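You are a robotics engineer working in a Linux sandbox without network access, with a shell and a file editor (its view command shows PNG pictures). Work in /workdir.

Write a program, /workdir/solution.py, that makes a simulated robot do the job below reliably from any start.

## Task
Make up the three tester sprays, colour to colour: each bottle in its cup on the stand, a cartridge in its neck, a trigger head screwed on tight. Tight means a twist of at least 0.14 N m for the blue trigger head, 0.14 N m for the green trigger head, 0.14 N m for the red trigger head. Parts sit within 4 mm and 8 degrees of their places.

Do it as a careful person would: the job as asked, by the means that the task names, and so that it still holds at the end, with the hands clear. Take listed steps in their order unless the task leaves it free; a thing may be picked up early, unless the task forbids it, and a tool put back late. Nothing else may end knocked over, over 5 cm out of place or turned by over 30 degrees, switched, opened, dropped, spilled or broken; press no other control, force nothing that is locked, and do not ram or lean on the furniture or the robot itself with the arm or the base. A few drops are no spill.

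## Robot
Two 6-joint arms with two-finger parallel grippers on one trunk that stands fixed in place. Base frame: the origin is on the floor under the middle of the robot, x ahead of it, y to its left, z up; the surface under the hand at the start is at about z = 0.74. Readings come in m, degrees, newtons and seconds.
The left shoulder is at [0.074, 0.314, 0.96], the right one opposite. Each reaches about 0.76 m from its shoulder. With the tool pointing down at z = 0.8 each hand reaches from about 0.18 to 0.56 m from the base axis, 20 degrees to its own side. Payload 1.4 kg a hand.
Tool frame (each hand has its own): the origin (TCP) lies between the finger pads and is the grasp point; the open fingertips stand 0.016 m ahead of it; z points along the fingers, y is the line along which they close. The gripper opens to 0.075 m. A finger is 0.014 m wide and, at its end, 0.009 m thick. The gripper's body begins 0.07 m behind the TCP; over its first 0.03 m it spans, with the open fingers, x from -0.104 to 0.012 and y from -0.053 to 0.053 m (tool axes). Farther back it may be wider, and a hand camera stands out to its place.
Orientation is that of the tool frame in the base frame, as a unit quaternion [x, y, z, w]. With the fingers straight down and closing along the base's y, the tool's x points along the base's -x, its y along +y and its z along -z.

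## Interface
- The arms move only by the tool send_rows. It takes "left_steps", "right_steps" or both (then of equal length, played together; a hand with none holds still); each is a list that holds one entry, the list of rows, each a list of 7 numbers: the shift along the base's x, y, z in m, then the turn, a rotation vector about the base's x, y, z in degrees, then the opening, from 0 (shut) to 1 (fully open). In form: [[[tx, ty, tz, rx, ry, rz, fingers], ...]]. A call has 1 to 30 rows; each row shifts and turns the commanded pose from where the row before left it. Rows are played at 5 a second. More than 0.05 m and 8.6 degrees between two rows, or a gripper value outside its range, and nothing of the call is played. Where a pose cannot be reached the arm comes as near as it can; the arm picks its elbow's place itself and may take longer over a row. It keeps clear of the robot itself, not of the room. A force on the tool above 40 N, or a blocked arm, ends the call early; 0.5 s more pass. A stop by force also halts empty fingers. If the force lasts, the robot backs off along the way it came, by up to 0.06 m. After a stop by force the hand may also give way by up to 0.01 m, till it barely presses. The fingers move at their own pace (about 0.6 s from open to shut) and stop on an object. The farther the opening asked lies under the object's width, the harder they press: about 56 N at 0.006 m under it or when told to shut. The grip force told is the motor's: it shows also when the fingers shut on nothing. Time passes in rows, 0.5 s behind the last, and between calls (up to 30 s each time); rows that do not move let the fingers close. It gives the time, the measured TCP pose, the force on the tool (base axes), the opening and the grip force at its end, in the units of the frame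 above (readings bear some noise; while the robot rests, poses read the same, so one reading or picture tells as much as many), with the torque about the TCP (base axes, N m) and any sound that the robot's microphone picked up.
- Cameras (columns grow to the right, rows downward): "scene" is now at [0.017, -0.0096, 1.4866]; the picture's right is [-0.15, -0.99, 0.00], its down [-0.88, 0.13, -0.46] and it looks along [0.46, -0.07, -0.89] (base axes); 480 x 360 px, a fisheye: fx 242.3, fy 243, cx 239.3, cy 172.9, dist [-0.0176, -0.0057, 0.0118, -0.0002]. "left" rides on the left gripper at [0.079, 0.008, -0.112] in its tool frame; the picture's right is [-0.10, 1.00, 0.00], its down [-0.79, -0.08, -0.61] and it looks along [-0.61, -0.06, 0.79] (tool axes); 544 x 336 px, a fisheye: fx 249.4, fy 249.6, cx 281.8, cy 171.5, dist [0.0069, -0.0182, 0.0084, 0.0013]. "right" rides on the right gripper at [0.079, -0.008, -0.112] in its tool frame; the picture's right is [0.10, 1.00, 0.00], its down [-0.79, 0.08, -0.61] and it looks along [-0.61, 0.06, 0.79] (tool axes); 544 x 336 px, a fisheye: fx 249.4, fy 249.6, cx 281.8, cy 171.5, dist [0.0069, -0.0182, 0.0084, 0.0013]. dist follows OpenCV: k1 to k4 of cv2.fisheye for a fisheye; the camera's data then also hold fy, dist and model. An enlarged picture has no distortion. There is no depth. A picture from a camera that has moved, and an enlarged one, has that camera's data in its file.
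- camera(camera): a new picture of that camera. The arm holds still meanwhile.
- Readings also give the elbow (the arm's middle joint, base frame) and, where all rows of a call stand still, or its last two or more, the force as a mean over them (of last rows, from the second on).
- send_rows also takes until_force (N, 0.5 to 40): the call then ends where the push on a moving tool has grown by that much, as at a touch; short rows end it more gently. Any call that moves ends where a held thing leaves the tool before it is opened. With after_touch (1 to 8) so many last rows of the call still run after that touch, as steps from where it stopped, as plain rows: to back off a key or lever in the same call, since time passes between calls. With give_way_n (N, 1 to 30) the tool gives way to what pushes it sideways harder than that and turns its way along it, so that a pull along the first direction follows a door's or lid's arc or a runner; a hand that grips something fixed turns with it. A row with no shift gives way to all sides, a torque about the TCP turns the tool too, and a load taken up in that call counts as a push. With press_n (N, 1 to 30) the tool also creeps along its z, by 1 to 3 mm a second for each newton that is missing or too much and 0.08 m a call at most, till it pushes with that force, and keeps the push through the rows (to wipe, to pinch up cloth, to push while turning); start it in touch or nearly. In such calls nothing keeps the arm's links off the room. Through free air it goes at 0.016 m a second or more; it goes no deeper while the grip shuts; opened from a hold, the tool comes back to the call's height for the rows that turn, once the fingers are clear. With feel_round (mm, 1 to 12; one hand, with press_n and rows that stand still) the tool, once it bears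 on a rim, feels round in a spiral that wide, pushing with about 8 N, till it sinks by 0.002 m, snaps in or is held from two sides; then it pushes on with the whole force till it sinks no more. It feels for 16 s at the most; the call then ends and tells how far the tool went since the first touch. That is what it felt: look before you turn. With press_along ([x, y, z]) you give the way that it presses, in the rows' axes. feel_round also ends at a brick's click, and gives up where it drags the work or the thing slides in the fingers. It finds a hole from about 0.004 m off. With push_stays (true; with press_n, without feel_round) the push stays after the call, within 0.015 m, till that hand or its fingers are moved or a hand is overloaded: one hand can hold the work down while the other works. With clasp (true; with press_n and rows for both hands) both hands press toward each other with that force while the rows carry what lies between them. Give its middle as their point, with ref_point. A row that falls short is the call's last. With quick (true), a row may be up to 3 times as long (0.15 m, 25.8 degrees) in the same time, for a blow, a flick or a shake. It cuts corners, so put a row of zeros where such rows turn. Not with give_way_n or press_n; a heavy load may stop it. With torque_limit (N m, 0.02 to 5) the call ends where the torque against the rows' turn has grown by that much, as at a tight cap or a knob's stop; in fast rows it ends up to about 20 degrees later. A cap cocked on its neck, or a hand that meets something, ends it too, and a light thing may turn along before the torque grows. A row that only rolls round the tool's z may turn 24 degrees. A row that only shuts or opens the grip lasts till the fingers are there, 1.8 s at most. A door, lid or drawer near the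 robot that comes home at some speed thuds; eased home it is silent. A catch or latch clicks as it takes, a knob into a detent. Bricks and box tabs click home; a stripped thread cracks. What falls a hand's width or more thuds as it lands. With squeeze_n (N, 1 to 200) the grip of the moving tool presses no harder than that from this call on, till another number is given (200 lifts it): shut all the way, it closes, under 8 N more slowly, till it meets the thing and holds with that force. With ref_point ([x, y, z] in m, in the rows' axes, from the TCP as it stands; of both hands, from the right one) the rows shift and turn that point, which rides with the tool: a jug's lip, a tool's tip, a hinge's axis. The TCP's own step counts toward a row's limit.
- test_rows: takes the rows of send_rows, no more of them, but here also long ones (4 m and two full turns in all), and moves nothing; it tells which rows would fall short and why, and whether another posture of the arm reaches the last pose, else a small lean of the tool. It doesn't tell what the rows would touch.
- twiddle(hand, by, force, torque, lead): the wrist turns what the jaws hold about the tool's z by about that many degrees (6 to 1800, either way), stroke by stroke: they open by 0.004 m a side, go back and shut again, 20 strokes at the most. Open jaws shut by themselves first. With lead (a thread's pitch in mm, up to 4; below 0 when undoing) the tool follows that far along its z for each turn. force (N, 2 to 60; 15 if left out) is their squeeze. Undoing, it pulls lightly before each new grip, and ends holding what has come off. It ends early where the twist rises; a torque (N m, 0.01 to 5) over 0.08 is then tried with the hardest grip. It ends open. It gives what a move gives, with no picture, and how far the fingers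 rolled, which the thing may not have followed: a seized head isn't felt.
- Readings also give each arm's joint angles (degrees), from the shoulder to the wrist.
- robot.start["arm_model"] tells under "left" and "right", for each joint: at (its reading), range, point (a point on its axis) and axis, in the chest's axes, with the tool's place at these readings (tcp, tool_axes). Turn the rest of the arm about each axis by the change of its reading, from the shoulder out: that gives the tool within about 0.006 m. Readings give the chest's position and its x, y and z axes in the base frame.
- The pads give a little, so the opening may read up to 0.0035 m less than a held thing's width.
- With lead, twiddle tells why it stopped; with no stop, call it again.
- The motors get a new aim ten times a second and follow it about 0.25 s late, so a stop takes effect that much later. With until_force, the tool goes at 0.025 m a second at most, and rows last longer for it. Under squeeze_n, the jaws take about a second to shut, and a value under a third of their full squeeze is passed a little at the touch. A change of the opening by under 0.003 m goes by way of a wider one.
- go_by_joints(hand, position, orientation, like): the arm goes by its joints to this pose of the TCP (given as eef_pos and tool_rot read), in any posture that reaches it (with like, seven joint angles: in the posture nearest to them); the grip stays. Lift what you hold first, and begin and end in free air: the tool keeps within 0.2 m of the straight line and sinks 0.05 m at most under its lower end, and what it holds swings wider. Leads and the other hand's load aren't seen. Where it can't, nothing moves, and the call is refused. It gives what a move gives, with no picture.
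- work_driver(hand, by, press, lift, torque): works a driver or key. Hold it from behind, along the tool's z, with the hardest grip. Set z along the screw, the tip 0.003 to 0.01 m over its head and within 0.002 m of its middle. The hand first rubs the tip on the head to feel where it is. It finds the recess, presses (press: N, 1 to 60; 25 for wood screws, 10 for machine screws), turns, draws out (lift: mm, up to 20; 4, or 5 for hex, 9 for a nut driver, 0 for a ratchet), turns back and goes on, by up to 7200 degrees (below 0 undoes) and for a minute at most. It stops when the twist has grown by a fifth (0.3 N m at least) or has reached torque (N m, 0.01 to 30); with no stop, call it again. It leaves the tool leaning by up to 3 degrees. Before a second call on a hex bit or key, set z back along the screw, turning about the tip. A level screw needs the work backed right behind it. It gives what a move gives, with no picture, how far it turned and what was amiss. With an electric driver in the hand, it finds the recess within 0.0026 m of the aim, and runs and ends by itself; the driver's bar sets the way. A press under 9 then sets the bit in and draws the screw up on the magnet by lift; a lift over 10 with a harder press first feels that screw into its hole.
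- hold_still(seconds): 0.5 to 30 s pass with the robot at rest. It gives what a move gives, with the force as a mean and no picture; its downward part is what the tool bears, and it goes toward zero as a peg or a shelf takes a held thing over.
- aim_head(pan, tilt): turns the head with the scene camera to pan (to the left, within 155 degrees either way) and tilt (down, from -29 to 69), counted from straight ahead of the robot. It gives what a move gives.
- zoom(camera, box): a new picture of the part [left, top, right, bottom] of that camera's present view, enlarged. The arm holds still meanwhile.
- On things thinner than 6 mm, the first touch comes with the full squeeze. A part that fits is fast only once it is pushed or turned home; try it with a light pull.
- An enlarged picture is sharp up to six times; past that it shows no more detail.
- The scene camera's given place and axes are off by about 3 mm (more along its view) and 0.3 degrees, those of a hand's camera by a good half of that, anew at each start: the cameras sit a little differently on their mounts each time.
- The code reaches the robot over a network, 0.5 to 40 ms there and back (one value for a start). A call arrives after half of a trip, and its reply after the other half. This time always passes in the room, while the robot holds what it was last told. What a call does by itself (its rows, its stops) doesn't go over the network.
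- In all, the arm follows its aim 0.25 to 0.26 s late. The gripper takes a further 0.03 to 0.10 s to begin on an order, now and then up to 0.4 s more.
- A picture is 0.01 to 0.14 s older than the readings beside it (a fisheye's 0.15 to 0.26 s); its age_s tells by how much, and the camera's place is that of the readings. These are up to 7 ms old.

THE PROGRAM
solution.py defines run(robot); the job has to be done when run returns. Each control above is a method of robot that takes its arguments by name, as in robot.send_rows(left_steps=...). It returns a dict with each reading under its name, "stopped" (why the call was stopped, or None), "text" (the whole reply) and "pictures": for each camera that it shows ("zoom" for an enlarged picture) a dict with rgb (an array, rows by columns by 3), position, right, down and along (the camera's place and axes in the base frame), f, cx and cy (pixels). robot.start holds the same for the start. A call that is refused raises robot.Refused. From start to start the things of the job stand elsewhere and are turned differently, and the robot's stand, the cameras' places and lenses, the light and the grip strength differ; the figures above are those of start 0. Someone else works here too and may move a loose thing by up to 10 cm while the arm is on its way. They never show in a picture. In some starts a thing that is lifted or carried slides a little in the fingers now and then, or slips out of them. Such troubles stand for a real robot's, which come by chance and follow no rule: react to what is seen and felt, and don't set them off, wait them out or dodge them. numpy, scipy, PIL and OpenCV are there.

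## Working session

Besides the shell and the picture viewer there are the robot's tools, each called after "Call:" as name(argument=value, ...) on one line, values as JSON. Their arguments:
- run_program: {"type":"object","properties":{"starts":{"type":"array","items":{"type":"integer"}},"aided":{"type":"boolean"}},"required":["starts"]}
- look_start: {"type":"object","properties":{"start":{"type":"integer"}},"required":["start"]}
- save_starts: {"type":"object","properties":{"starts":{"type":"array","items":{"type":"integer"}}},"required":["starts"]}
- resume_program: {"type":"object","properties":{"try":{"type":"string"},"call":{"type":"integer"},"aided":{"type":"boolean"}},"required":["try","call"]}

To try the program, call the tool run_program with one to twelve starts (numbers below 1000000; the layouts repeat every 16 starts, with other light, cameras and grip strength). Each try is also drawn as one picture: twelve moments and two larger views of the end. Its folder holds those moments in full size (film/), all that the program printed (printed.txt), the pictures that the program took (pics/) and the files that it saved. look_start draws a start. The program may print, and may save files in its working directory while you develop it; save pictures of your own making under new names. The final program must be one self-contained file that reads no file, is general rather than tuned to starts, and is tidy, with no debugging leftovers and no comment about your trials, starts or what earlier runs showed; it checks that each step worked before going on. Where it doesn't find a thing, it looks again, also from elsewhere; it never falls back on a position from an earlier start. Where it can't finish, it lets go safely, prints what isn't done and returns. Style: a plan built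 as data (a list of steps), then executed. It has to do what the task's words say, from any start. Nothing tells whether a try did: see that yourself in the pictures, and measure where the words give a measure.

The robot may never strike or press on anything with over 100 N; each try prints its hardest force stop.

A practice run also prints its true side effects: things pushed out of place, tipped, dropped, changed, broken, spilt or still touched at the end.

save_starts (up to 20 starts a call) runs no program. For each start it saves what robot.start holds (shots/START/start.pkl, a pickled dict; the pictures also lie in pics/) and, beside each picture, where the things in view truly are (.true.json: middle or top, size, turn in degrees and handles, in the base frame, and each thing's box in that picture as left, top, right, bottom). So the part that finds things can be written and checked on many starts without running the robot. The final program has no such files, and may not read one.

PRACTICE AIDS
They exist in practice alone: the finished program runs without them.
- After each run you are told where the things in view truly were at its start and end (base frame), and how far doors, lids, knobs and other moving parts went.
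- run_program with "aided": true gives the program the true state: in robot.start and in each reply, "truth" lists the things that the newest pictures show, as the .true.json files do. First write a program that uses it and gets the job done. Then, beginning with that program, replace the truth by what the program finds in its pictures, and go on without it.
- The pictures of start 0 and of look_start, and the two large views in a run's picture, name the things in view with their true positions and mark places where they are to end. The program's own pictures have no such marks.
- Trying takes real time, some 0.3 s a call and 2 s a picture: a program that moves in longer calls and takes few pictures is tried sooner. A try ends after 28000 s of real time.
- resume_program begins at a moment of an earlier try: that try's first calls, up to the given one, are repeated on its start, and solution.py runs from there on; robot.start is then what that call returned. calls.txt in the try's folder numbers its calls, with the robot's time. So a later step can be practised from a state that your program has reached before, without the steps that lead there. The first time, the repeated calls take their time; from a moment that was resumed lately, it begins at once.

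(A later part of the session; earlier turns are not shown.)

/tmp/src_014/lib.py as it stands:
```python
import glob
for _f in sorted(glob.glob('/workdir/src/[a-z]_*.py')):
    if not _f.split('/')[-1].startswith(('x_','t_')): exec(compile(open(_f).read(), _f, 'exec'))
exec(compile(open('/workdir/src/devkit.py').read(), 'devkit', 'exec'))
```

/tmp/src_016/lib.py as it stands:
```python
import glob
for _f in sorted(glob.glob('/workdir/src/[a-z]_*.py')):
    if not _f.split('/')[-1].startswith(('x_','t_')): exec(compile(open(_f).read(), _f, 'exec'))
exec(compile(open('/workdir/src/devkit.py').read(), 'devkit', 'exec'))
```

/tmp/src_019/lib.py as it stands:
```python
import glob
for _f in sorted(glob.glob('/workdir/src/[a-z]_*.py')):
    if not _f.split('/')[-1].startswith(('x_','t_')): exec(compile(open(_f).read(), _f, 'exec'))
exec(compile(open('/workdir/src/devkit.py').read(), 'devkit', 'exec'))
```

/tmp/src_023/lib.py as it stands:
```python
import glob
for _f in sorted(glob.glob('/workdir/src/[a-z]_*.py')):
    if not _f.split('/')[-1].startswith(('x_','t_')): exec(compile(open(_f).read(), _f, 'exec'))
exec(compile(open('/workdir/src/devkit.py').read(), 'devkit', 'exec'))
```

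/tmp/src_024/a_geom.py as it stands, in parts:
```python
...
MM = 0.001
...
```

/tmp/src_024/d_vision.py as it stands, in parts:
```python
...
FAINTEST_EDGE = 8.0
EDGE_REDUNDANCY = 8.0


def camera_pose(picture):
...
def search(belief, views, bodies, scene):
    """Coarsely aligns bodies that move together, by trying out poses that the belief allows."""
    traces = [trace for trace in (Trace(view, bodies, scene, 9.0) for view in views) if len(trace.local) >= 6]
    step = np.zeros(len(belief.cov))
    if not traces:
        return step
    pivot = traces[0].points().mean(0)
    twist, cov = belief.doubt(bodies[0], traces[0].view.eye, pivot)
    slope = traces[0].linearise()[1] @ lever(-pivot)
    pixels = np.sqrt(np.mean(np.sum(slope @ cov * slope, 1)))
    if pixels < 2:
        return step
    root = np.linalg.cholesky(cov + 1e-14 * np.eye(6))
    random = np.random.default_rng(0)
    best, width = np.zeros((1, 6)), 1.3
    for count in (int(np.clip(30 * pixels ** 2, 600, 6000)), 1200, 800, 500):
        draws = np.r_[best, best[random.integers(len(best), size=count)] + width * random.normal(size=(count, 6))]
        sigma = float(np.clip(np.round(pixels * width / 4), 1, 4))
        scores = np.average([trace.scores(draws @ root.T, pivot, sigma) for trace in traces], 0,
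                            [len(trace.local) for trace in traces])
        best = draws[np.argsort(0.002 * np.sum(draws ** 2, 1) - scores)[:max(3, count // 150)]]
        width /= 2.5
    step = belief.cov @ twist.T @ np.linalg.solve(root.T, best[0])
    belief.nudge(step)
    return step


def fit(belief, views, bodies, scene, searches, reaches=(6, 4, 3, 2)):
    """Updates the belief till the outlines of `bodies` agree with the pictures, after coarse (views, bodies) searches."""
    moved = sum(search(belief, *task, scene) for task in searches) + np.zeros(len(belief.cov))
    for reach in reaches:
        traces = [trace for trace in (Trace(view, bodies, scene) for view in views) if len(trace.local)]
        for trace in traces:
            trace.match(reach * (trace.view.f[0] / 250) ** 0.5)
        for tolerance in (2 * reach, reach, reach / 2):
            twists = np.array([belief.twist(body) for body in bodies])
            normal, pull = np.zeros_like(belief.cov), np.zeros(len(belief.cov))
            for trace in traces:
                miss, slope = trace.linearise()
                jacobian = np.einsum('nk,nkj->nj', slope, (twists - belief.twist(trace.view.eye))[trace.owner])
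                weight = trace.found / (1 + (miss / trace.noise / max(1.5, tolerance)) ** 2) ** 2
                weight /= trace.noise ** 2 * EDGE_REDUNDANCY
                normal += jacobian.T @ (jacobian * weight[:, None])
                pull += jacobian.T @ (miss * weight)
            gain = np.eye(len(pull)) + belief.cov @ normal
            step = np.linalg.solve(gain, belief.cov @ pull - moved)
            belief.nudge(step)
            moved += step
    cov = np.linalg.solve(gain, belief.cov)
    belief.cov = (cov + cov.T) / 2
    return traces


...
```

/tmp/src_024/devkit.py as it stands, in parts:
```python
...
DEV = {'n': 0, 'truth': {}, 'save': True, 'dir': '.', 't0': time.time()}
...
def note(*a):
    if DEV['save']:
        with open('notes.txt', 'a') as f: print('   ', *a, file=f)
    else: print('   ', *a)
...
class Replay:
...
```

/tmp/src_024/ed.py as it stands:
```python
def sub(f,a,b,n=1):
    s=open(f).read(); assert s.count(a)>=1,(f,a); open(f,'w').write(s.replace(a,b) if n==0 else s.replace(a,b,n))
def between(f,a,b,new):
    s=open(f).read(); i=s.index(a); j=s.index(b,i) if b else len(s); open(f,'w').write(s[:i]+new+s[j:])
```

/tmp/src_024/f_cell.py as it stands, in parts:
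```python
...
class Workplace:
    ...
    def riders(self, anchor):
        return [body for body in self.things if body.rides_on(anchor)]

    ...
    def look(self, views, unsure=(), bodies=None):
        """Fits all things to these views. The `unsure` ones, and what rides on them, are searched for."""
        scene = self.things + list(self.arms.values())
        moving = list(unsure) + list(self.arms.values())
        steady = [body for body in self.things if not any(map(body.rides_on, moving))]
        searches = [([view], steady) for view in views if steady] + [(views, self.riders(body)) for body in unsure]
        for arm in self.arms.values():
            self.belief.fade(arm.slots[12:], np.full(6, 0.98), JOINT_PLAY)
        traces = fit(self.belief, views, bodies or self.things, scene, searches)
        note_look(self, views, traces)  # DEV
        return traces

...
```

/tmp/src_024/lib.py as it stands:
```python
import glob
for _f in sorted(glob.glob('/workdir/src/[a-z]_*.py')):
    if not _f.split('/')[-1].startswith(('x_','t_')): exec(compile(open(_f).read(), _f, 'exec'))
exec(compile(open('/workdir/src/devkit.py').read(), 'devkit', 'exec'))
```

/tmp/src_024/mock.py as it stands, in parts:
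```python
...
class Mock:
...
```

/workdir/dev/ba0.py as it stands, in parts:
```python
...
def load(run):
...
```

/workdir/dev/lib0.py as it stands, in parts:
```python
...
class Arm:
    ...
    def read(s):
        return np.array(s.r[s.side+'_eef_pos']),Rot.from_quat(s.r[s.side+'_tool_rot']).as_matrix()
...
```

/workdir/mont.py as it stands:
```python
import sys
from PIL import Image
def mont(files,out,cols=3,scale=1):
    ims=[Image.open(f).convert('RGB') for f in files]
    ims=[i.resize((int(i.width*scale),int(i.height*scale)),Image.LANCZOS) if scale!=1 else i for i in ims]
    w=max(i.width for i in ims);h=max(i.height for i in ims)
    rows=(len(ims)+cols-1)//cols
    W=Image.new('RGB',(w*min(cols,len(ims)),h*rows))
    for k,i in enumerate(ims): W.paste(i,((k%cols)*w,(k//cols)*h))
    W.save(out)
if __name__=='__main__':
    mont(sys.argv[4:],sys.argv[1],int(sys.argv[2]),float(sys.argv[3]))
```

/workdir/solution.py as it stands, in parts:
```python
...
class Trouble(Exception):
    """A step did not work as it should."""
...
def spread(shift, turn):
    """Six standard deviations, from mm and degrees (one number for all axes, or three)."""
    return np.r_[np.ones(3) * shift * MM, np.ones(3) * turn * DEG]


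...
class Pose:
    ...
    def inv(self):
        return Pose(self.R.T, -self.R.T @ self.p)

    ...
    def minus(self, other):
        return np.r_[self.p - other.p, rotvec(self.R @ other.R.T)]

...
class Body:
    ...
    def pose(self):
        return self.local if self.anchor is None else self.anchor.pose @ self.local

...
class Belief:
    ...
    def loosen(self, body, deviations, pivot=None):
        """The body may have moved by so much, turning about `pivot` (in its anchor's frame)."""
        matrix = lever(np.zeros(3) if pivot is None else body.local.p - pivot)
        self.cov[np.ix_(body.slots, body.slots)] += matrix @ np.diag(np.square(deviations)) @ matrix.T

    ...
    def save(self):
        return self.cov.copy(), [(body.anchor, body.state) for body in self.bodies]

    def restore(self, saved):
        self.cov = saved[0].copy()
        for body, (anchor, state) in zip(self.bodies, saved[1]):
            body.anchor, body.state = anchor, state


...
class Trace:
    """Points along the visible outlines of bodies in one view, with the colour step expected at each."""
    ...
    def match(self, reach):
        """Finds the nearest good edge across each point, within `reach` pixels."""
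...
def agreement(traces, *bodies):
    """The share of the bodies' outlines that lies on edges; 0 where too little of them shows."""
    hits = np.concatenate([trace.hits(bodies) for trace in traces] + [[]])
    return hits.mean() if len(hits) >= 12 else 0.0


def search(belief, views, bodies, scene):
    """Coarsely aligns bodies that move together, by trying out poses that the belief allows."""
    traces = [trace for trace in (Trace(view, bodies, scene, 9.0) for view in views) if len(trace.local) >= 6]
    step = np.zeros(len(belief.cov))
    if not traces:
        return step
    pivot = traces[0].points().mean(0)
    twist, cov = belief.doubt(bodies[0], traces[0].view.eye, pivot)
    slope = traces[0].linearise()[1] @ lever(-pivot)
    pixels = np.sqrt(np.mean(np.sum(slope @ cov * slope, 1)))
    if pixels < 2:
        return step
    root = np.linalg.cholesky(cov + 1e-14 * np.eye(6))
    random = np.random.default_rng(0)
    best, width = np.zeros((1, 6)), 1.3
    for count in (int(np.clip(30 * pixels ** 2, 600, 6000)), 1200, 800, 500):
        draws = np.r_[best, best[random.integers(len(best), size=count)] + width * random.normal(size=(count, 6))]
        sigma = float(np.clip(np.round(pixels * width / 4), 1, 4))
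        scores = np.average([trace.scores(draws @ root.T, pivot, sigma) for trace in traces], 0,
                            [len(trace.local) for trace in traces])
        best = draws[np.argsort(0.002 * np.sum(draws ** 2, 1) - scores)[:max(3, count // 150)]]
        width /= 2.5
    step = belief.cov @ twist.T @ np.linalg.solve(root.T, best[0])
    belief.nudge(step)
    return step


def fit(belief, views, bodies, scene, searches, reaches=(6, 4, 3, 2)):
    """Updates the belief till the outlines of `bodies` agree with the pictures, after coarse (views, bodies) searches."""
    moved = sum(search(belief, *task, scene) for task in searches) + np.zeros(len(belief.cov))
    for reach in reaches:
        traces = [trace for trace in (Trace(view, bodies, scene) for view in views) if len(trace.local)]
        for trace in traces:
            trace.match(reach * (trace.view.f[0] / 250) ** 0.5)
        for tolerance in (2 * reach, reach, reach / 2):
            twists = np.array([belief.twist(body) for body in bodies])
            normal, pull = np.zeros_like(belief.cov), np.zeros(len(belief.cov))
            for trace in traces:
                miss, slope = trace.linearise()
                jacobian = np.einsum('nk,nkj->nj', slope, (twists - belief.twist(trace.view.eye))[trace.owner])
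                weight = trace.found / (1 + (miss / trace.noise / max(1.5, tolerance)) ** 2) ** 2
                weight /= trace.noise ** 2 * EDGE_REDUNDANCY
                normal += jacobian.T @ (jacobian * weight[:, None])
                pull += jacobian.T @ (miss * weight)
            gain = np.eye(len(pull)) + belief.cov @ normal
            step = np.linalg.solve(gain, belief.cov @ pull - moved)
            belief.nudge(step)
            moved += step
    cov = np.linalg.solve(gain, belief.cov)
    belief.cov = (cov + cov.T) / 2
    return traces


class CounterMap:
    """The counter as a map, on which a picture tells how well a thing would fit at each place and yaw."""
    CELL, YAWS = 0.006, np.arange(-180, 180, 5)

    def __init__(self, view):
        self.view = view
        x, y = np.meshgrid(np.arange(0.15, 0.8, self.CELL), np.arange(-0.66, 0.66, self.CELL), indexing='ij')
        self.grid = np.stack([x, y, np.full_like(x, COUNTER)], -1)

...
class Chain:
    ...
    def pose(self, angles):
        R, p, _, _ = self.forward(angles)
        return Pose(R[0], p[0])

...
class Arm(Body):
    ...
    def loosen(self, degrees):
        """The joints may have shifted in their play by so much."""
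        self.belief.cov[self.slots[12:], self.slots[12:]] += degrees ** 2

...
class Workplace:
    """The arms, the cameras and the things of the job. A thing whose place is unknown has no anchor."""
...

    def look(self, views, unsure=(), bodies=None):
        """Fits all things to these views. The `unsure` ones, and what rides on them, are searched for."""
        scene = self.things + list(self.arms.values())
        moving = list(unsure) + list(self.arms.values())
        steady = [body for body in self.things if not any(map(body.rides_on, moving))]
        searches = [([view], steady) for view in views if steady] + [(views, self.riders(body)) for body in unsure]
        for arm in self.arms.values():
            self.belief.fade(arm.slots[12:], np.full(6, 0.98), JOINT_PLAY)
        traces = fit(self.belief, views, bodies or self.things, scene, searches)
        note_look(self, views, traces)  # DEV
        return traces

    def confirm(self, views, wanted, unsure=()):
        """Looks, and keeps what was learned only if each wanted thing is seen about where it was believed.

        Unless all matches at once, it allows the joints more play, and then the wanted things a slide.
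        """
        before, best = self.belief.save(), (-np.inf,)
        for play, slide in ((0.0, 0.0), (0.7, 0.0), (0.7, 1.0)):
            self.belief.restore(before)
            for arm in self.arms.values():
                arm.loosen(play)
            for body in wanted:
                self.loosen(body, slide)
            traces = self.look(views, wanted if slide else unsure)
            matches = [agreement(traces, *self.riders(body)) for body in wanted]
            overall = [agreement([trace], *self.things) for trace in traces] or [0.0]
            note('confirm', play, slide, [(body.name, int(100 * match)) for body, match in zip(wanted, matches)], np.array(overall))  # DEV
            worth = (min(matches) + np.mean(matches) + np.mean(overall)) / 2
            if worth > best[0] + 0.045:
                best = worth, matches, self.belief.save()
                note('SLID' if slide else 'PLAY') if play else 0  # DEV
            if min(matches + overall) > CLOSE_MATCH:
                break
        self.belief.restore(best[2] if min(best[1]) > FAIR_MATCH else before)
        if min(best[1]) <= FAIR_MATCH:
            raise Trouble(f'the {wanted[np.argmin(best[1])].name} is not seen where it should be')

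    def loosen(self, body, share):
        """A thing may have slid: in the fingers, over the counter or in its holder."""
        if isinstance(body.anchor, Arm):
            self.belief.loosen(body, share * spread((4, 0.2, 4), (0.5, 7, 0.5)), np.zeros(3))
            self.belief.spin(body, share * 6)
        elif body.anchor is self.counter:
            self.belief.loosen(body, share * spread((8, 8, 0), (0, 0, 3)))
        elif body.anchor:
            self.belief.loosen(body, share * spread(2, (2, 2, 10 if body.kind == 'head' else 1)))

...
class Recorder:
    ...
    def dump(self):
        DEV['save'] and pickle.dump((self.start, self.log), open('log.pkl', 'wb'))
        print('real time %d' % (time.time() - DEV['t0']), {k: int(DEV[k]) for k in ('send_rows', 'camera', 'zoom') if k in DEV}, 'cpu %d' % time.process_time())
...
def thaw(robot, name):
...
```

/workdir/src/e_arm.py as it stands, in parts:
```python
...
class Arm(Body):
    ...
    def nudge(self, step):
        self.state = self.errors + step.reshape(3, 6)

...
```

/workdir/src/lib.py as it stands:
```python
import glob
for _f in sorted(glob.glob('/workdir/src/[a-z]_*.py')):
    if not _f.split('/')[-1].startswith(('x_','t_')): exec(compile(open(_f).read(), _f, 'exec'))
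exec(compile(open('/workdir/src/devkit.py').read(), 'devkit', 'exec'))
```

View /tmp/m.png

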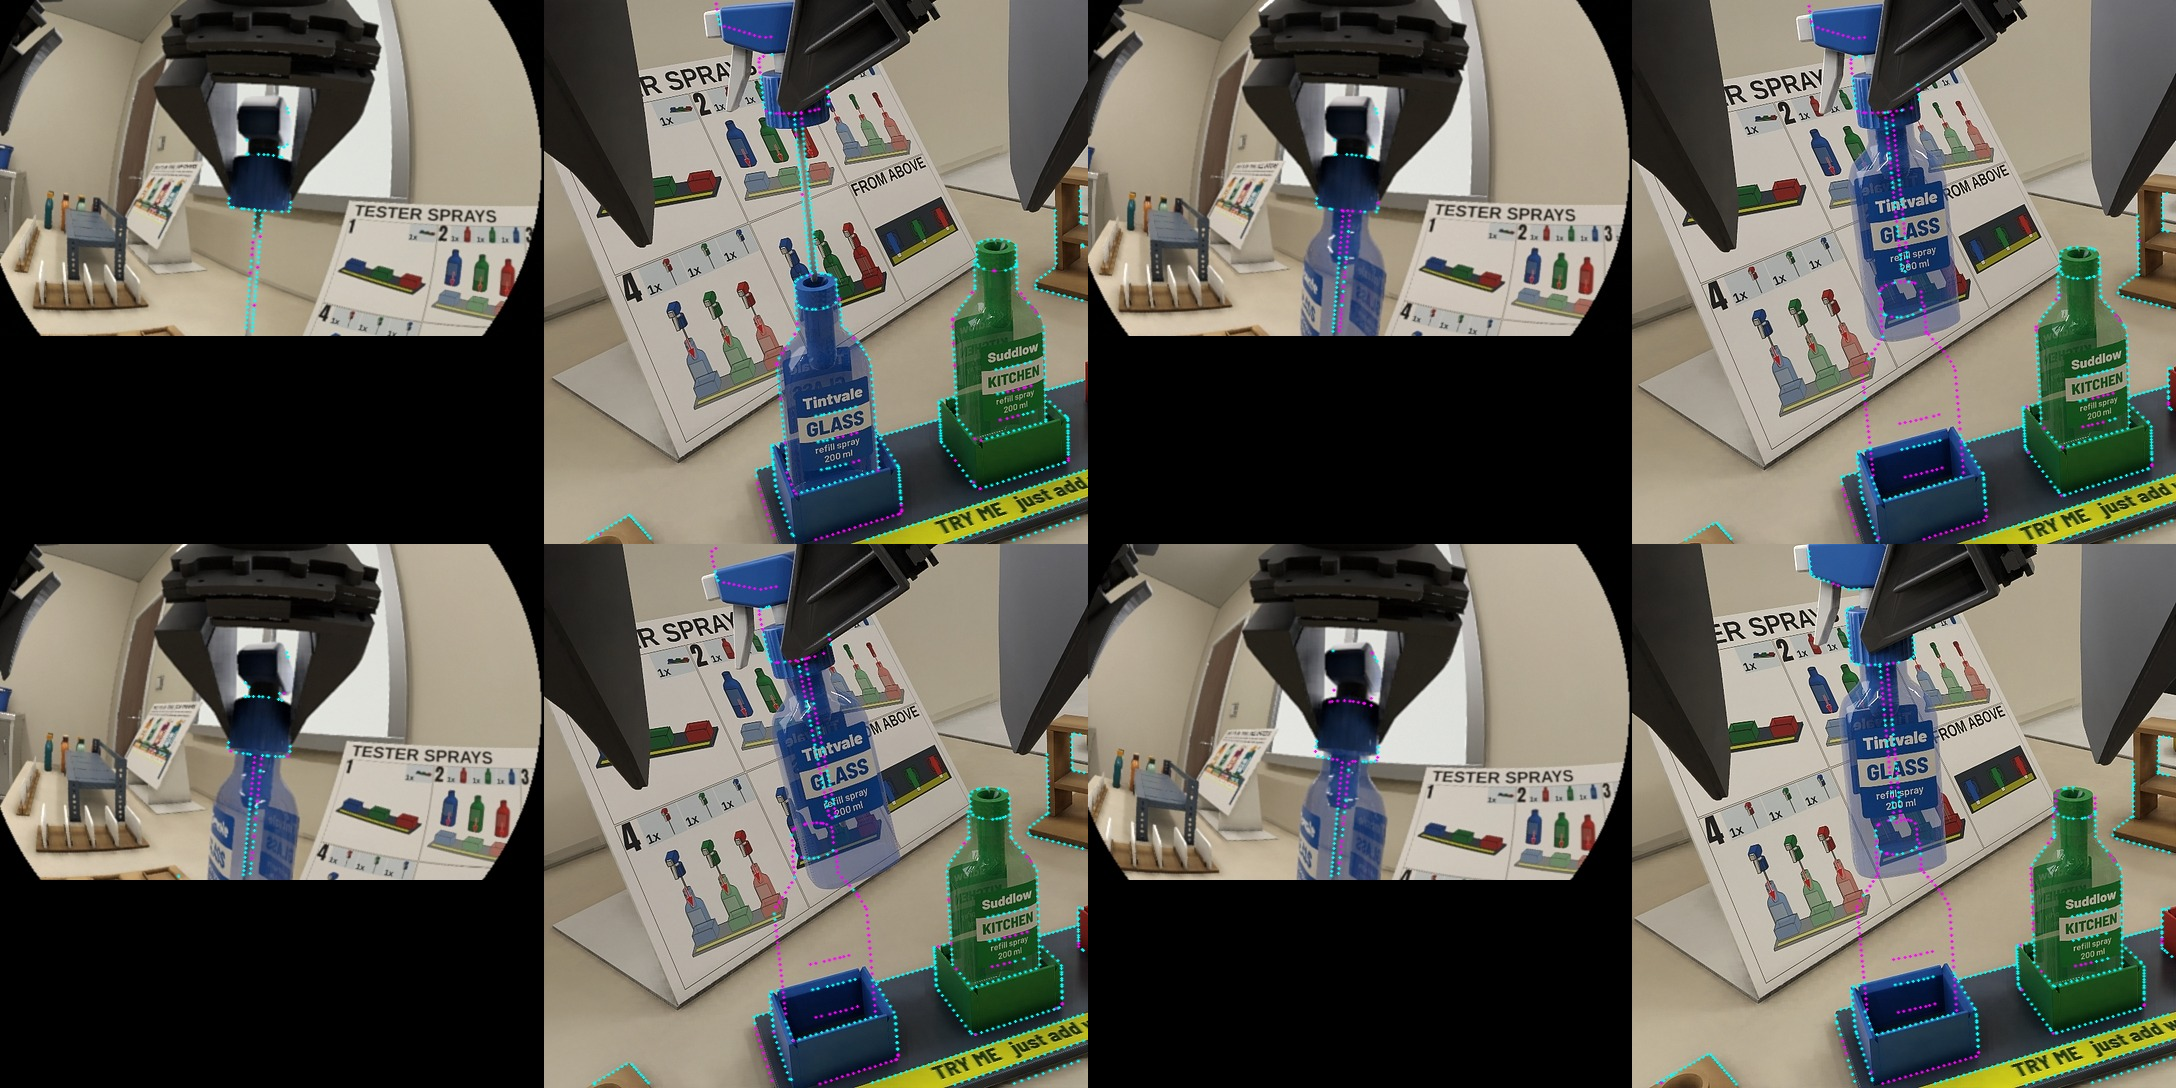

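```bash
cd /workdir/src && cat t_replay.py t_log.py; cat x_8.py
```

```text
exec(open('/workdir/src/lib.py').read())
run=sys.argv[1]; steps=list(map(int,sys.argv[2:])); d='/tmp/rp_'+run; os.makedirs(d,exist_ok=True); os.chdir(d); open('notes.txt','w')
R=Replay(run)
marks={int(l.split()[1]):l.split() for l in open(f'/workdir/runs/{run}/notes.txt') if 'STEP' in l}
for k in steps:
    m=marks[k]; R.i=int(m[-1]); R.last=[r for n,_,r in R.log[:R.i] if n=='send_rows'][-1]
    for _,_,r in R.log[:R.i]: DEV['truth'].update({x['name']:x for t in [r.get('truth') or []] for x in (t['things'] if isinstance(t,dict) else t)})
    cell=thaw(R,f'/workdir/runs/{run}/cell%02d.pkl'%k); note(*m)
    end=int(marks[k+1][-1]) if k+1 in marks else len(R.log); full=R.log; R.log=full[:end]
    try: globals()[m[2]](cell,cell.parts[m[4],m[3]])
    except (Trouble,IndexError) as t: note('END',repr(t))
    R.log=full
exec(open('/workdir/src/lib.py').read())
run,a,b=sys.argv[1],int(sys.argv[2]),int(sys.argv[3])
st,log=pickle.load(open(f'../runs/{run}/log.pkl','rb'))
ch={s:Chain(st['arm_model'][s]) for s in ('left','right')}; cmd={}
print(ch['left'].limits)
def reset(r):
    for s in ch: q=np.array(r[s+'_joint angles'])[ch[s].moving]; cmd[s]=[ch[s].pose(q),q]
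reset(st)
for i,(n,kw,r) in enumerate(log[:b]):
    if n!='send_rows': continue
    s='left' if 'left_steps' in kw else 'right'
    for w in np.array(kw[s+'_steps'][0]):
        cmd[s][0]=cmd[s][0].moved(w[:6]*np.repeat([1,DEG],3)); cmd[s][1]=ch[s].inverse([cmd[s][0]],cmd[s][1])[0][0]
    q=np.array(r[s+'_joint angles'])[ch[s].moving]
    if i>=a: print(i,s[0],len(kw[s+'_steps'][0]),q.round(1),(cmd[s][1]-q).round(1),r[s+'_force'],'%.0f'%(r[s+'_finger_gap']/MM),[l[:110] for l in r['text'].split('\n') if l and not l.startswith(('clock','left_','right_','chest','head','truth'))][:1] or '')
    if r["stopped"]: reset(r)
    if os.environ.get("RS") and any("reach" in k for k in r): print("   diff", cmd[s][0].minus(ch[s].pose(q))/spread(1,1)); cmd[s][0]=Pose(ch[s].pose(q).R,cmd[s][0].p)
def run(robot):
    robot = Recorder(robot)
    cell = Workplace(robot)
    arm = cell.arms['left']; ch = arm.chain
    arm.other.line(arm.other.aimed.raised(100), aside(arm.other))
    def goto(q, stride=4):
        n = int(np.abs(np.array(q) - arm.aim).max() / stride) + 1
        arm.send(arm.rows_for(np.linspace(arm.aim, q, n + 1)[1:]))
    def show(tag):
        q = np.array(arm.reply['left_joint angles'])[ch.moving]
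        print(tag, q.round(1), (arm.sent - q).round(1), arm.reply['left_force'], arm.reply['clock'], '%.0f' % arm.gap, [v for k, v in arm.reply.items() if 'reach' in k])
    A = np.array([10, 20, 70, 40, 85, 0.])
    def prime():
        goto(A + [0, 6, 6, 6, 0, 0]); goto(A); show('primed')
    prime()
    arm.send([np.zeros(6)] * 6); show('still rows')
    prime()
    arm.opening = 30; arm.send([np.r_[0, 0, 0.0002, 0, 0, 0]] + [np.zeros(6)] * 3); show('tiny+open')
    prime()
    arm.grip(70); show('grip only')
    prime()
    P = arm.chest @ ch.pose(arm.sent)
    like = list(np.insert(arm.sent, 2, 0.0))
    r = robot.go_by_joints(hand='left', position=list(map(float, P.p)), orientation=list(map(float, Rotation.from_matrix(P.R).as_quat())), like=list(map(float, like)))
    arm.take_reading(r); show('by joints'); print(r['text'][-500:], r['stopped'])
    prime()
    goto(A + [0, 6, 6, 6, 0, 0]); show('down')
    arm.grip(30); show('grip only')
    r = robot.hold_still(seconds=0.5); arm.take_reading(r); show('hold')
    prime()
    r = robot.send_rows(left_steps=[[[0, 0, .01, 0, 0, 0, .4], [0, 0, -.01, 0, 0, 0, .4], [0, 0, -.01, 0, 0, 0, .4]]], until_force=0.5); print(r['stopped']); arm.start_from(r); show('stop')
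    prime()
    robot.dump()
```

```bash
cd /workdir/src && python3 - <<'EOF'
from ed import *
sub('f_cell.py','''        searches = [([view], steady) for view in views if steady] + [(views, self.riders(body)) for body in unsure]
''','''        searches = [([view], steady) for view in views if steady] + [(views, self.riders(body)) for body in unsure]
        searches += [([view], [body]) for view in views[1:] for body in unsure if body.anchor is views[0].eye.anchor]
''')
sub('d_vision.py','''    if pixels < 2:
        return step
''','''    note('search', views[0].eye.name, len(views), bodies[0].name, 'px %.1f' % pixels, np.sqrt(np.diag(cov))[:3] / MM) if DEV.get('search') else 0  # DEV
    if pixels < 2:
        return step
''')
sub('t_replay.py',"R=Replay(run)","R=Replay(run); DEV['search']=os.environ.get('SEARCH')")
EOF
SEARCH=1 OMP_NUM_THREADS=1 python3 t_replay.py 025_start3011 6; grep -v creep /tmp/rp_025_start3011/notes.txt | sed -n '28,70p' | cut -c1-150
```

```text
    lift 11 [ 0.06  0.21  0.9  -0.1  -0.3  -0.28] behind 1
    search left 1 stand px 22.3 [11.53 10.99 11.81]
    search right 2 blue head px 3.0 [1.98 1.93 2.06]
    search left 1 blue head px 21.4 [ 8.37 10.61 13.69]
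    look 6 right+leftZ [sta:38 rac:30 bcup:32 gcup:23 rcup:16 bbot:57 gbot:54 bcar:44 gcar:31 bhea:90] 8s
    confirm 0.0 0.0 [('stand', 40), ('blue head', 90)] [0.81 0.5 ]
    search left 1 stand px 27.3 [14.13 13.37 14.49]
    search right 2 blue head px 3.0 [1.98 1.93 2.06]
    search left 1 blue head px 27.5 [11.25 13.99 18.87]
    look 7 right+leftZ [sta:35 rac:31 bcup:27 gcup:22 rcup:17 bbot:63 gbot:47 bcar:37 gcar:22 bhea:89] 10s
    confirm 0.7 0.0 [('stand', 38), ('blue head', 89)] [0.79 0.49]
    search left 1 board px 25.5 [17.29 15.83 18.25]
    search right 2 stand px 29.5 [16.14 15.42 14.33]
    search right 2 blue head px 5.0 [5.27 4.73 4.55]
    search left 1 blue head px 30.4 [12.18 14.53 19.22]
    look 8 right+leftZ [boa:61 bhea:76] 12s
    confirm 0.7 1.0 [('stand', 85), ('blue head', 76)] [0.44 0.88]
    SLID
    slid [ 7.27 -0.24  0.83 -5.24  1.74 -3.42] gap 33.8 
    search left 1 stand px 1.1 [0.61 0.74 0.57]
    search right 2 blue head px 1.2 [1.31 1.31 0.76]
    search left 1 blue head px 2.1 [1.8  1.77 1.17]
    look 9 right+leftZ [bhea:73] 13s
    confirm 0.0 0.0 [('stand', 85), ('blue head', 73)] [0.46 0.87]
    search left 1 stand px 16.2 [8.15 7.65 8.38]
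    search right 2 blue head px 1.2 [1.31 1.31 0.76]
    search left 1 blue head px 17.9 [ 7.76  9.35 13.03]
    look 10 right+leftZ [bhea:72] 14s
    confirm 0.7 0.0 [('stand', 86), ('blue head', 72)] [0.46 0.88]
    search left 1 board px 16.4 [ 9.52  9.13 10.4 ]
    search right 2 stand px 19.7 [11.6  11.    8.15]
    search right 2 blue head px 4.5 [4.29 3.84 4.16]
    search left 1 blue head px 22.8 [ 9.12 10.27 13.75]
    look 11 right+leftZ [bhea:77] 16s
    confirm 0.7 1.0 [('stand', 85), ('blue head', 77)] [0.59 0.88]
    SLID
    slid [-2.97 -0.03 -1.11 -2.52 -0.54 -1.22] gap 33.8 
    miss [ 2.91 -0.5  -5.61] lean 0.8 sd [2.1  1.66 0.42]
    search left 1 stand px 1.1 [0.6  0.73 0.56]
    search right 2 blue head px 0.9 [1.63 1.56 0.67]
    search left 1 blue head px 1.8 [1.99 1.88 0.89]
    look 12 right+leftZ [bhea:80] 16s
    confirm 0.0 0.0 [('stand', 85), ('blue head', 80)] [0.6  0.88]Traceback (most recent call last):
  File "/workdir/src/t_replay.py", line 10, in <module>
    try: globals()[m[2]](cell,cell.parts[m[4],m[3]])
         ~~~~~~~~~~~~~~~^^^^^^^^^^^^^^^^^^^^^^^^^^^^
  File "/workdir/src/g_job.py", line 346, in transfer
    line_up(cell, arm)
    ~~~~~~~^^^^^^^^^^^
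  File "/workdir/src/g_job.py", line 289, in line_up
    watch_held(cell, arm)
    ~~~~~~~~~~^^^^^^^^^^^
  File "/workdir/src/g_job.py", line 269, in watch_held
    views = [cell.shoot(arm.eye), close_up(cell, arm.other.eye, arm.pose.p, holder.pose.p + mm(z=KINDS[part.kind].seat / 2))]
             ~~~~~~~~~~^^^^^^^^^
  File "/workdir/src/f_cell.py", line 50, in shoot
    picture = self.robot.camera(camera=eye.name)['pictures'][eye.name]
              ~~~~~~~~~~~~~~~~~~~~~~~~~~~~~~~~~~~~~~~~~~~~~~^^^^^^^^^^
KeyError: 'right'
```

```bash
cd /workdir/src && python3 - <<'EOF'
from ed import *
between('f_cell.py',"        searches = [([view], steady)","        for arm in self.arms.values():\n            self.belief.fade",'''        searches = [([view], steady) for view in views if steady]
        for body in unsure:
            groups = [[view] for view in views] if isinstance(body.anchor, Arm) else [views]
            searches += [(group, self.riders(body)) for group in groups]
''')
sub('d_vision.py','''    belief.nudge(step)
    return step
''','''    belief.nudge(step)
    settled = slope @ twist / (SEARCH_ERROR * len(slope) ** 0.5)
    belief.cov = np.linalg.solve(np.eye(len(step)) + belief.cov @ settled.T @ settled, belief.cov)
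    return step
''')
sub('d_vision.py','''"""Coarsely aligns bodies that move together, by trying out poses that the belief allows."""''','''"""Coarsely aligns bodies that move together, by trying out poses that the belief allows, and narrows it."""''')
sub('d_vision.py','''    moved = sum(search(belief, *task, scene) for task in searches) + np.zeros(len(belief.cov))
''','''    prior = belief.cov
    moved = sum(search(belief, *task, scene) for task in searches) + np.zeros(len(prior))
    belief.cov = prior
''')
sub('d_vision.py','EDGE_REDUNDANCY = 8.0\n','EDGE_REDUNDANCY = 8.0\nSEARCH_ERROR = 0.7\n')
sub('t_replay.py','(Trouble,IndexError)','(Trouble,IndexError,KeyError)')
EOF
SEARCH=1 OMP_NUM_THREADS=1 python3 t_replay.py 025_start3011 6; grep -v creep /tmp/rp_025_start3011/notes.txt | sed -n '1,70p' | cut -c1-150
```

```text
    STEP 6 transfer blue head clock 329.4 call 193
    grip blue head right [  6.27 -75.83  60.  ]
    search right 1 stand px 9.2 [3.57 4.15 7.21]
    look 1 right [rac:59 ghea:62] 10s
    confirm 0.0 0.0 [('rack', 72), ('blue head', 95)] [0.72]
    search right 1 stand px 12.9 [5.74 7.35 9.4 ]
    look 2 right [rac:59 ghea:58] 11s
    confirm 0.7 0.0 [('rack', 73), ('blue head', 96)] [0.73]
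    search right 1 rack px 16.1 [ 9.84 11.2   9.4 ]
    search right 1 blue head px 5.2 [2.69 3.09 2.16]
    look 3 right [rac:60 ghea:57] 13s
    confirm 0.7 1.0 [('rack', 74), ('blue head', 96)] [0.75]
    part moved by [ 4.08 -4.25 -1.41  0.11  0.08  0.12] 
    search right 1 stand px 2.4 [1.49 1.04 1.33]
    look 4 right [] 14s
    confirm 0.0 0.0 [('blue head', 93)] [0.91]
    part moved by [ 2.27  6.54 -0.06 -0.55  0.21  0.61] 
    at grip [-43.62 403.07 158.52   0.2    0.65 117.91]
    END Trouble('the fingers do not get down around the blue head')
```

```bash
cd /workdir/src && cp ../solution.py /tmp/sol_025.py && cat > t_ab.py <<'EOF'
# replays a run with the vision code that it ran with, and tries the present vision code beside it at each confirm
exec(open('/workdir/src/lib.py').read())
import textwrap
old=open(sys.argv[1]).read(); run_name=sys.argv[2]
def cut(a,b): i=old.index(a); return old[i:old.index(b,i)]
exec(cut('def search(','class CounterMap').replace('search(','old_search(').replace('def fit(','def old_fit('))
exec(textwrap.dedent(cut('    def look(','    def loosen(self, body, share')).replace('def look(','def old_look(').replace('def confirm(','def old_confirm(').replace('= fit(','= old_fit('))
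new_look,new_confirm=Workplace.look,Workplace.confirm
DEV['save']=False; LOG=[]
def note(*a): LOG.append(a)
def note_look(*a): pass
def outcome(cell,fn,views,wanted,unsure):
    del LOG[:]; t=time.process_time()
    try: fn(cell,views,wanted,unsure); ok=True
    except Trouble: ok=False
    n=sum(a[0]=='confirm' for a in LOG); tag='SLID' if ('SLID',) in LOG else 'PLAY' if ('PLAY',) in LOG else '-'
    traces=[Trace(v,cell.things,cell.things+list(cell.arms.values())) for v in views]
    for tr in traces: tr.match(2*(tr.view.f[0]/250)**.5)
    p=wanted[-1]; ref=cell.fixtures['stand'] if isinstance(p.anchor,Arm) and len(views)>1 else p.anchor if len(views)>1 else views[0].eye.anchor
    return ok,n,tag,np.array([agreement([tr],p) for tr in traces]),np.array([agreement([tr],*cell.things) for tr in traces]),ref.pose.inv()@p.pose,time.process_time()-t
def confirm(cell,views,wanted,unsure=()):
    before=cell.belief.save(); Workplace.look=new_look
    b=outcome(cell,new_confirm,views,wanted,unsure)
    cell.belief.restore(before); Workplace.look=old_look
    a=outcome(cell,old_confirm,views,wanted,unsure)
    d=b[5].minus(a[5])/spread(1,1); OUT.append((run_name,cell.robot.i,wanted[-1].name,sys._getframe(1).f_code.co_name,a[:5]+a[6:],b[:5]+b[6:],d))
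    if not a[0]: raise Trouble('not seen')
Workplace.confirm=confirm; Workplace.look=old_look; OUT=[]
R=Replay(run_name); marks={int(l.split()[1]):l.split() for l in open(f'/workdir/runs/{run_name}/notes.txt') if 'STEP' in l}
for k in (map(int,sys.argv[3:]) if sys.argv[3:] else marks):
    m=marks[k]; R.i=int(m[-1]); R.last=[r for n,_,r in R.log[:R.i] if n=='send_rows'][-1]
    cell=thaw(R,f'/workdir/runs/{run_name}/cell%02d.pkl'%k)
    end=int(marks[k+1][-1]) if k+1 in marks else len(R.log); full=R.log; R.log=full[:end]
    try: globals()[m[2]](cell,cell.parts[m[4],m[3]])
    except (Trouble,IndexError,KeyError) as t: print('END',run_name,k,repr(t))
    R.log=full
pickle.dump(OUT,open('/tmp/ab_%s.pkl'%run_name,'wb'))
EOF
cat > t_ab2.py <<'EOF'
import pickle,glob,sys,numpy as np
np.set_printoptions(precision=1,suppress=True,linewidth=200)
O=[o for f in sorted(glob.glob('/tmp/ab_%s*.pkl'%sys.argv[1])) for o in pickle.load(open(f,'rb'))]
for side in (4,5): print(len(O),'fail',sum(not o[side][0] for o in O),'stages %.2f'%np.mean([o[side][1] for o in O]),{t:sum(o[side][2]==t for o in O) for t in ('PLAY','SLID')},'part %.3f all %.3f'%tuple(np.mean([o[side][k].mean() for o in O]) for k in (3,4)),'cpu %.2f'%np.mean([o[side][5] for o in O]))
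f=lambda a:'%s%d %s %s'%(a[2],a[1],(100*a[3]).astype(int),(100*a[4]).astype(int))
for o in O:
    if np.abs(o[6][:3]).max()>float(sys.argv[2]) or np.abs(o[6][3:5]).max()>float(sys.argv[2]) or o[4][0]!=o[5][0] or min(o[5][4])<float(sys.argv[3]): print(o[0][9:],o[1],o[2],o[3],'|',f(o[4]),'|',f(o[5]),o[6])
EOF
export OMP_NUM_THREADS=1; time python3 t_ab.py /tmp/sol_025.py 025_start3011 6; python3 t_ab2.py 025_start3011 0 0
```

```text
END 025_start3011 6 Trouble('the blue head does not go into the blue bottle')
9 fail 0 stages 2.44 {'PLAY': 1, 'SLID': 1} part 0.697 all 0.750 cpu 3.14
9 fail 0 stages 2.22 {'PLAY': 3, 'SLID': 0} part 0.781 all 0.791 cpu 3.14
3011 196 blue head take | SLID3 [96] [74] | -3 [95] [72] [0.5 1.6 0.6 0.  0.  0. ]
3011 207 blue head watch_held | -3 [80 61] [73 82] | -1 [86 95] [90 88] [  4.   12.7 -11.4   0.8  -0.2  -1.2]
3011 211 blue head watch_held | -1 [86 70] [86 83] | -1 [86 68] [86 83] [-0. -0. -0. -0. -0.  0.]
3011 224 blue head watch_held | -3 [53 41] [53 69] | -3 [61 67] [67 73] [ 0.8  2.7 -9.6  0.2 -0.6 -0.1]
3011 230 blue head watch_held | -3 [56 42] [56 69] | PLAY3 [63 68] [70 73] [  0.6   3.2 -10.    0.3  -0.7   0.4]
3011 239 blue head watch_held | -3 [67 41] [67 68] | -3 [71 65] [79 73] [ 2.7  2.8 -9.8 -0.6 -2.5 -0.7]
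3011 243 blue head watch_held | -3 [65 42] [65 68] | PLAY3 [64 64] [64 71] [ 1.7  2.6 -9.1 -0.4 -1.6 -1. ]
real	1m10.972s
user	0m54.343s
sys	0m8.148s
```

```bash
cd /workdir/src && rm -f /tmp/ab_*; mkdir -p /tmp/abs && cp *.py /tmp/abs/ && export OMP_NUM_THREADS=1 OPENBLAS_NUM_THREADS=1; ls ../runs | grep ^025 | xargs -P2 -I{} python3 t_ab.py /tmp/sol_025.py {} > /tmp/ab.txt 2>&1; cat /tmp/ab.txt; python3 t_ab2.py 025 1.5 0.55
```

```text
Still running in the background as job /tmp/bash_jobs.1000/4550e0647991 (pid 2717).
```

```bash
cd /workdir/src && cat > t_layouts.py <<'EOF'
exec(open('/workdir/src/lib.py').read()); exec(open('/workdir/src/mock.py').read())
for n in range(16):
    m=Mock(n); print(n,*['%s %s %4.0f |'%(k,(f.local.p[:2]/MM).round(),f.local.yaw) for k,f in m.fix.items()], m.start['chest position'])
EOF
OMP_NUM_THREADS=1 python3 t_layouts.py; ls /tmp/ab_*
```

```text
0 stand [421.  43.] -101 | board [460. 315.]  -90 | rack [ 461. -298.]  -85 | [0.0002, 0.0001, 0.96]
1 stand [451.  -2.]  -81 | board [449. 316.]  -90 | rack [ 436. -279.]  -88 | [0.0001, -0.0, 0.9599]
2 stand [452.  46.]  -93 | board [464. 315.]  -90 | rack [ 450. -236.] -100 | [0.0, -0.0, 0.9599]
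3 stand [451.  27.] -114 | board [460. 315.]  -90 | rack [ 455. -294.]  -85 | [-0.0002, 0.0001, 0.9598]
4 stand [442.   5.]  -72 | board [453. 316.]  -90 | rack [ 457. -265.]  -95 | [0.0001, 0.0002, 0.9599]
5 stand [455.  40.]  -86 | board [460. 315.]  -90 | rack [ 439. -247.]  -80 | [-0.0, -0.0, 0.9598]
6 stand [461.  21.]  -98 | board [443. 314.]  -90 | rack [ 454. -262.]  -98 | [0.0001, 0.0001, 0.9599]
7 stand [456.   0.]  -94 | board [460. 315.]  -90 | rack [ 461. -267.]  -96 | [0.0, 0.0, 0.9599]
8 stand [449.  30.]  -78 | board [455. 315.]  -90 | rack [ 446. -256.]  -92 | [0.0, 0.0002, 0.9601]
9 stand [424.  42.]  -98 | board [460. 315.]  -90 | rack [ 454. -248.]  -84 | [-0.0001, -0.0001, 0.96]
10 stand [463.  27.]  -98 | board [460. 315.]  -90 | rack [ 445. -293.]  -68 | [-0.0001, -0.0002, 0.96]
11 stand [437.  25.]  -89 | board [460. 315.]  -90 | rack [ 450. -259.]  -99 | [-0.0, 0.0, 0.9601]
12 stand [464.   2.]  -81 | board [460. 315.]  -90 | rack [ 449. -289.] -106 | [-0.0, -0.0002, 0.96]
13 stand [439.  41.]  -86 | board [460. 315.]  -90 | rack [ 437. -257.]  -87 | [0.0, 0.0, 0.96]
14 stand [449.  -5.]  -84 | board [460. 315.]  -90 | rack [ 444. -300.] -105 | [0.0, -0.0001, 0.9601]
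15 stand [442.   8.]  -76 | board [442. 316.]  -90 | rack [ 445. -265.] -101 | [-0.0002, -0.0001, 0.96]
/tmp/ab_025_start123453.pkl
/tmp/ab_025_start250004.pkl
/tmp/ab_025_start3001.pkl
/tmp/ab_025_start3010.pkl
/tmp/ab_025_start3011.pkl
/tmp/ab_025_start399999.pkl
/tmp/ab_025_start512342.pkl
/tmp/ab_025_start51237.pkl
```

```bash
cat /tmp/bash_jobs.1000/4550e0647991/stdout | cut -c1-150 | head -120
```

```text
END 025_start3011 6 Trouble('the blue head does not go into the blue bottle')
866 fail 0 stages 1.42 {'PLAY': 30, 'SLID': 56} part 0.854 all 0.867 cpu 1.57
866 fail 0 stages 1.40 {'PLAY': 27, 'SLID': 67} part 0.857 all 0.868 cpu 1.53
250004 131 red cartridge watch_held | SLID3 [65 74] [82 81] | SLID3 [63 84] [82 83] [ 0.4 -0.4 -0.1 -1.7 -1.9 -0.2]
3010 148 green cartridge watch_held | SLID3 [62 64] [89 87] | SLID3 [68 63] [90 86] [ 1.2 -0.4  0.1 -0.4 -1.5 -0.1]
3010 181 blue cartridge watch_held | SLID3 [63 71] [89 88] | SLID3 [75 68] [89 87] [ -0.2  -0.3   0.1  -0.2   1.6 -12.3]
3011 187 blue cartridge watch_held | -3 [77 60] [87 72] | SLID3 [76 68] [87 73] [-0.2 -1.   0.3 -0.9  1.6 -8.8]
3011 196 blue head take | SLID3 [96] [74] | -3 [95] [72] [0.5 1.6 0.6 0.  0.  0. ]
3011 207 blue head watch_held | -3 [80 61] [73 82] | -1 [86 95] [90 88] [  4.   12.7 -11.4   0.8  -0.2  -1.2]
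3011 224 blue head watch_held | -3 [53 41] [53 69] | -3 [61 67] [67 73] [ 0.8  2.7 -9.6  0.2 -0.6 -0.1]
3011 230 blue head watch_held | -3 [56 42] [56 69] | PLAY3 [63 68] [70 73] [  0.6   3.2 -10.    0.3  -0.7   0.4]
3011 239 blue head watch_held | -3 [67 41] [67 68] | -3 [71 65] [79 73] [ 2.7  2.8 -9.8 -0.6 -2.5 -0.7]
3011 243 blue head watch_held | -3 [65 42] [65 68] | PLAY3 [64 64] [64 71] [ 1.7  2.6 -9.1 -0.4 -1.6 -1. ]
3011 294 blue head tighten | PLAY3 [60] [76] | SLID3 [60] [74] [  0.    0.   -0.1 -12.5   0.3 -13.1]
512342 157 green cartridge watch_held | -3 [55 66] [84 87] | SLID3 [62 88] [85 90] [ 0.5 -0.9  0.4 -1.2 -1.6 -7. ]
512342 238 blue head watch_held | SLID3 [91 92] [92 87] | PLAY2 [81 96] [83 87] [ 3.7  5.5 -0.4  1.4 -1.1 -0.7]
51237 204 blue cartridge watch_held | SLID3 [67 59] [88 82] | SLID3 [56 64] [88 82] [-0.2  0.1  0.4  0.8  1.8  0.3]
640007 147 green cartridge watch_held | SLID3 [63 81] [87 86] | SLID3 [64 76] [87 85] [ 1.   0.5  0.1  0.5 -1.7 14.6]
777713 187 blue cartridge watch_held | -3 [73 62] [89 84] | SLID3 [52 70] [88 84] [-0.7 -0.9  0.2 -0.3  1.7 -8.3]
901234 164 green cartridge watch_held | -3 [57 73] [85 87] | SLID3 [63 71] [86 87] [ 0.4  0.6  0.1  1.7 -0.6 -9.8]
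901234 207 blue head watch_held | -1 [66 94] [76 88] | -1 [90 97] [94 88] [-4.4 -6.1  1.1 -0.8  0.9  0.2]
```

```bash
cd /workdir/runs && for d in 024_* 025_*; do echo -n "${d:9} "; awk '/STEP/{on=($3=="transfer" && $5=="head")} on&&/ grip .* head/{g=$2" "$NF; n=0} on&&/miss/{m=$0; sub(/.*sd/,"",m)} on&&/sink 105/{n++} on&&/ seen /{printf "| %s %s n%d ", g, m, n} END{print ""}' $d/notes.txt | tr -s ' '; done; ls 025_start3011 025_start3011/film | grep -v "look\|cell"; ls 025_start3011/pics | grep scene
```

```text
3000 | blue ] [0.49 0.7 0.31] n1 | green ] [0.29 0.58 0.28] n1 | red ] [0.72 0.83 0.39] n1 
3001 | blue ] [0.6 0.68 0.34] n1 | green ] [0.26 0.53 0.27] n1 
3002 | blue ] [0.76 0.7 0.34] n1 | green ] [0.32 0.51 0.28] n1 | red ] [0.27 0.6 0.27] n1 
3003 | blue ] [0.83 1.02 0.38] n1 | green ] [0.29 0.59 0.3 ] n1 | red ] [0.23 0.56 0.26] n1 
3005 | blue ] [0.74 0.85 0.33] n1 | green ] [0.28 0.47 0.25] n1 | red ] [0.4 0.5 0.26] n1 
3008 | blue ] [0.68 0.75 0.33] n1 | green ] [0.27 0.54 0.28] n1 | red ] [0.22 0.68 0.25] n1 
3009 | blue ] [0.39 0.59 0.34] n1 | green ] [0.28 0.54 0.27] n1 | red ] [0.25 0.54 0.25] n1 
3010 | blue ] [0.85 0.84 0.33] n1 | green ] [0.29 0.51 0.26] n1 
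3011 | blue ] [1.72 1.37 0.44] n1 | green ] [0.32 0.5 0.27] n1 
3012 | blue ] [0.55 0.98 0.39] n1 | green ] [0.26 0.57 0.29] n1 | red ] [0.26 0.44 0.26] n1 
3013 | blue ] [0.65 0.74 0.3 ] n1 | green ] [0.45 0.76 0.3 ] n1 | red ] [0.41 0.5 0.29] n1 
3014 | blue ] [1.16 1.17 0.4 ] n1 | green ] [0.33 0.57 0.27] n1 | red ] [0.25 0.64 0.28] n1 
123453 | blue ] [0.69 0.79 0.32] n1 | green ] [0.37 0.56 0.27] n1 | red ] [0.44 0.57 0.28] n1 
250004 | blue ] [0.43 0.77 0.35] n1 | green ] [0.26 0.55 0.27] n1 | red ] [0.26 0.43 0.25] n1 
3001 | blue ] [0.52 0.6 0.32] n1 | green ] [0.25 0.5 0.28] n1 | red ] [0.36 0.5 0.27] n1 
3010 | blue ] [0.74 0.74 0.32] n1 | green ] [0.29 0.52 0.26] n1 | red ] [0.25 0.55 0.3 ] n1 
3011 | blue ] [3.4 2.68 0.61] n4 | green ] [0.28 0.42 0.26] n1 | red ] [0.21 0.61 0.26] n1 
399999 | blue ] [0.43 0.7 0.32] n1 | green ] [0.25 0.5 0.26] n1 | red ] [0.25 0.46 0.26] n1 
512342 | blue ] [1.07 1.05 0.42] n1 | green ] [0.29 0.48 0.26] n1 | red ] [0.26 0.63 0.27] n1 
51237 | blue ] [0.91 0.97 0.45] n1 | green ] [0.43 0.73 0.3 ] n1 | red ] [0.46 0.54 0.29] n1 
640007 | blue ] [0.95 1.12 0.44] n1 | green ] [0.25 0.51 0.26] n1 | red ] [0.25 0.51 0.26] n1 
777713 | blue ] [0.56 0.8 0.37] n1 | green ] [0.26 0.5 0.3 ] n1 | red ] [0.29 0.61 0.32] n1 
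77786 | blue ] [0.92 0.85 0.34] n1 | green ] [0.28 0.44 0.27] n1 | red ] [0.23 0.52 0.25] n1 
901234 | blue ] [0.95 0.87 0.37] n1 | green ] [0.32 0.55 0.26] n1 | red ] [0.22 0.43 0.24] n1 
025_start3011:
calls.txt
film
film.png
log.pkl
notes.txt
pics
printed.txt
solution.py

025_start3011/film:
00_0s.png
01_36s.png
02_61s.png
03_107s.png
04_164s.png
05_211s.png
06_310s.png
07_394s.png
08_534s.png
09_741s.png
10_825s.png
11_946s.png
000_scene.json
000_scene.png
006_scene.json
006_scene.png
292_scene.json
292_scene.png
```

```bash
cd /workdir/runs && grep -h "grip .* head" 025_*/notes.txt | awk '{print $2,$4,$(NF-1)}' | sort | uniq -c; python3 ../mont.py /tmp/m.png 3 1 025_start3011/film/07_394s.png 025_start3011/look096.jpg 025_start512342/$(awk '/STEP 6/{on=1} on&&/right\+leftZ/{n=$2} on&&/miss/{printf "look%03d.jpg", n; exit}' 025_start512342/notes.txt); python3 - <<'EOF'
from PIL import Image
import glob,subprocess
a=Image.open('/workdir/runs/025_start3011/film/07_394s.png'); print(a.size)
EOF
```

```text
      3 blue right 45.
      2 blue right 50.
      5 blue right 55.
      2 blue right 60.
      2 green left 60.
      5 green right 40.
      5 green right 45.
      2 red left 55.
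      1 red left 60.
      7 red right 35.
      2 red right 40.
(640, 400)
```

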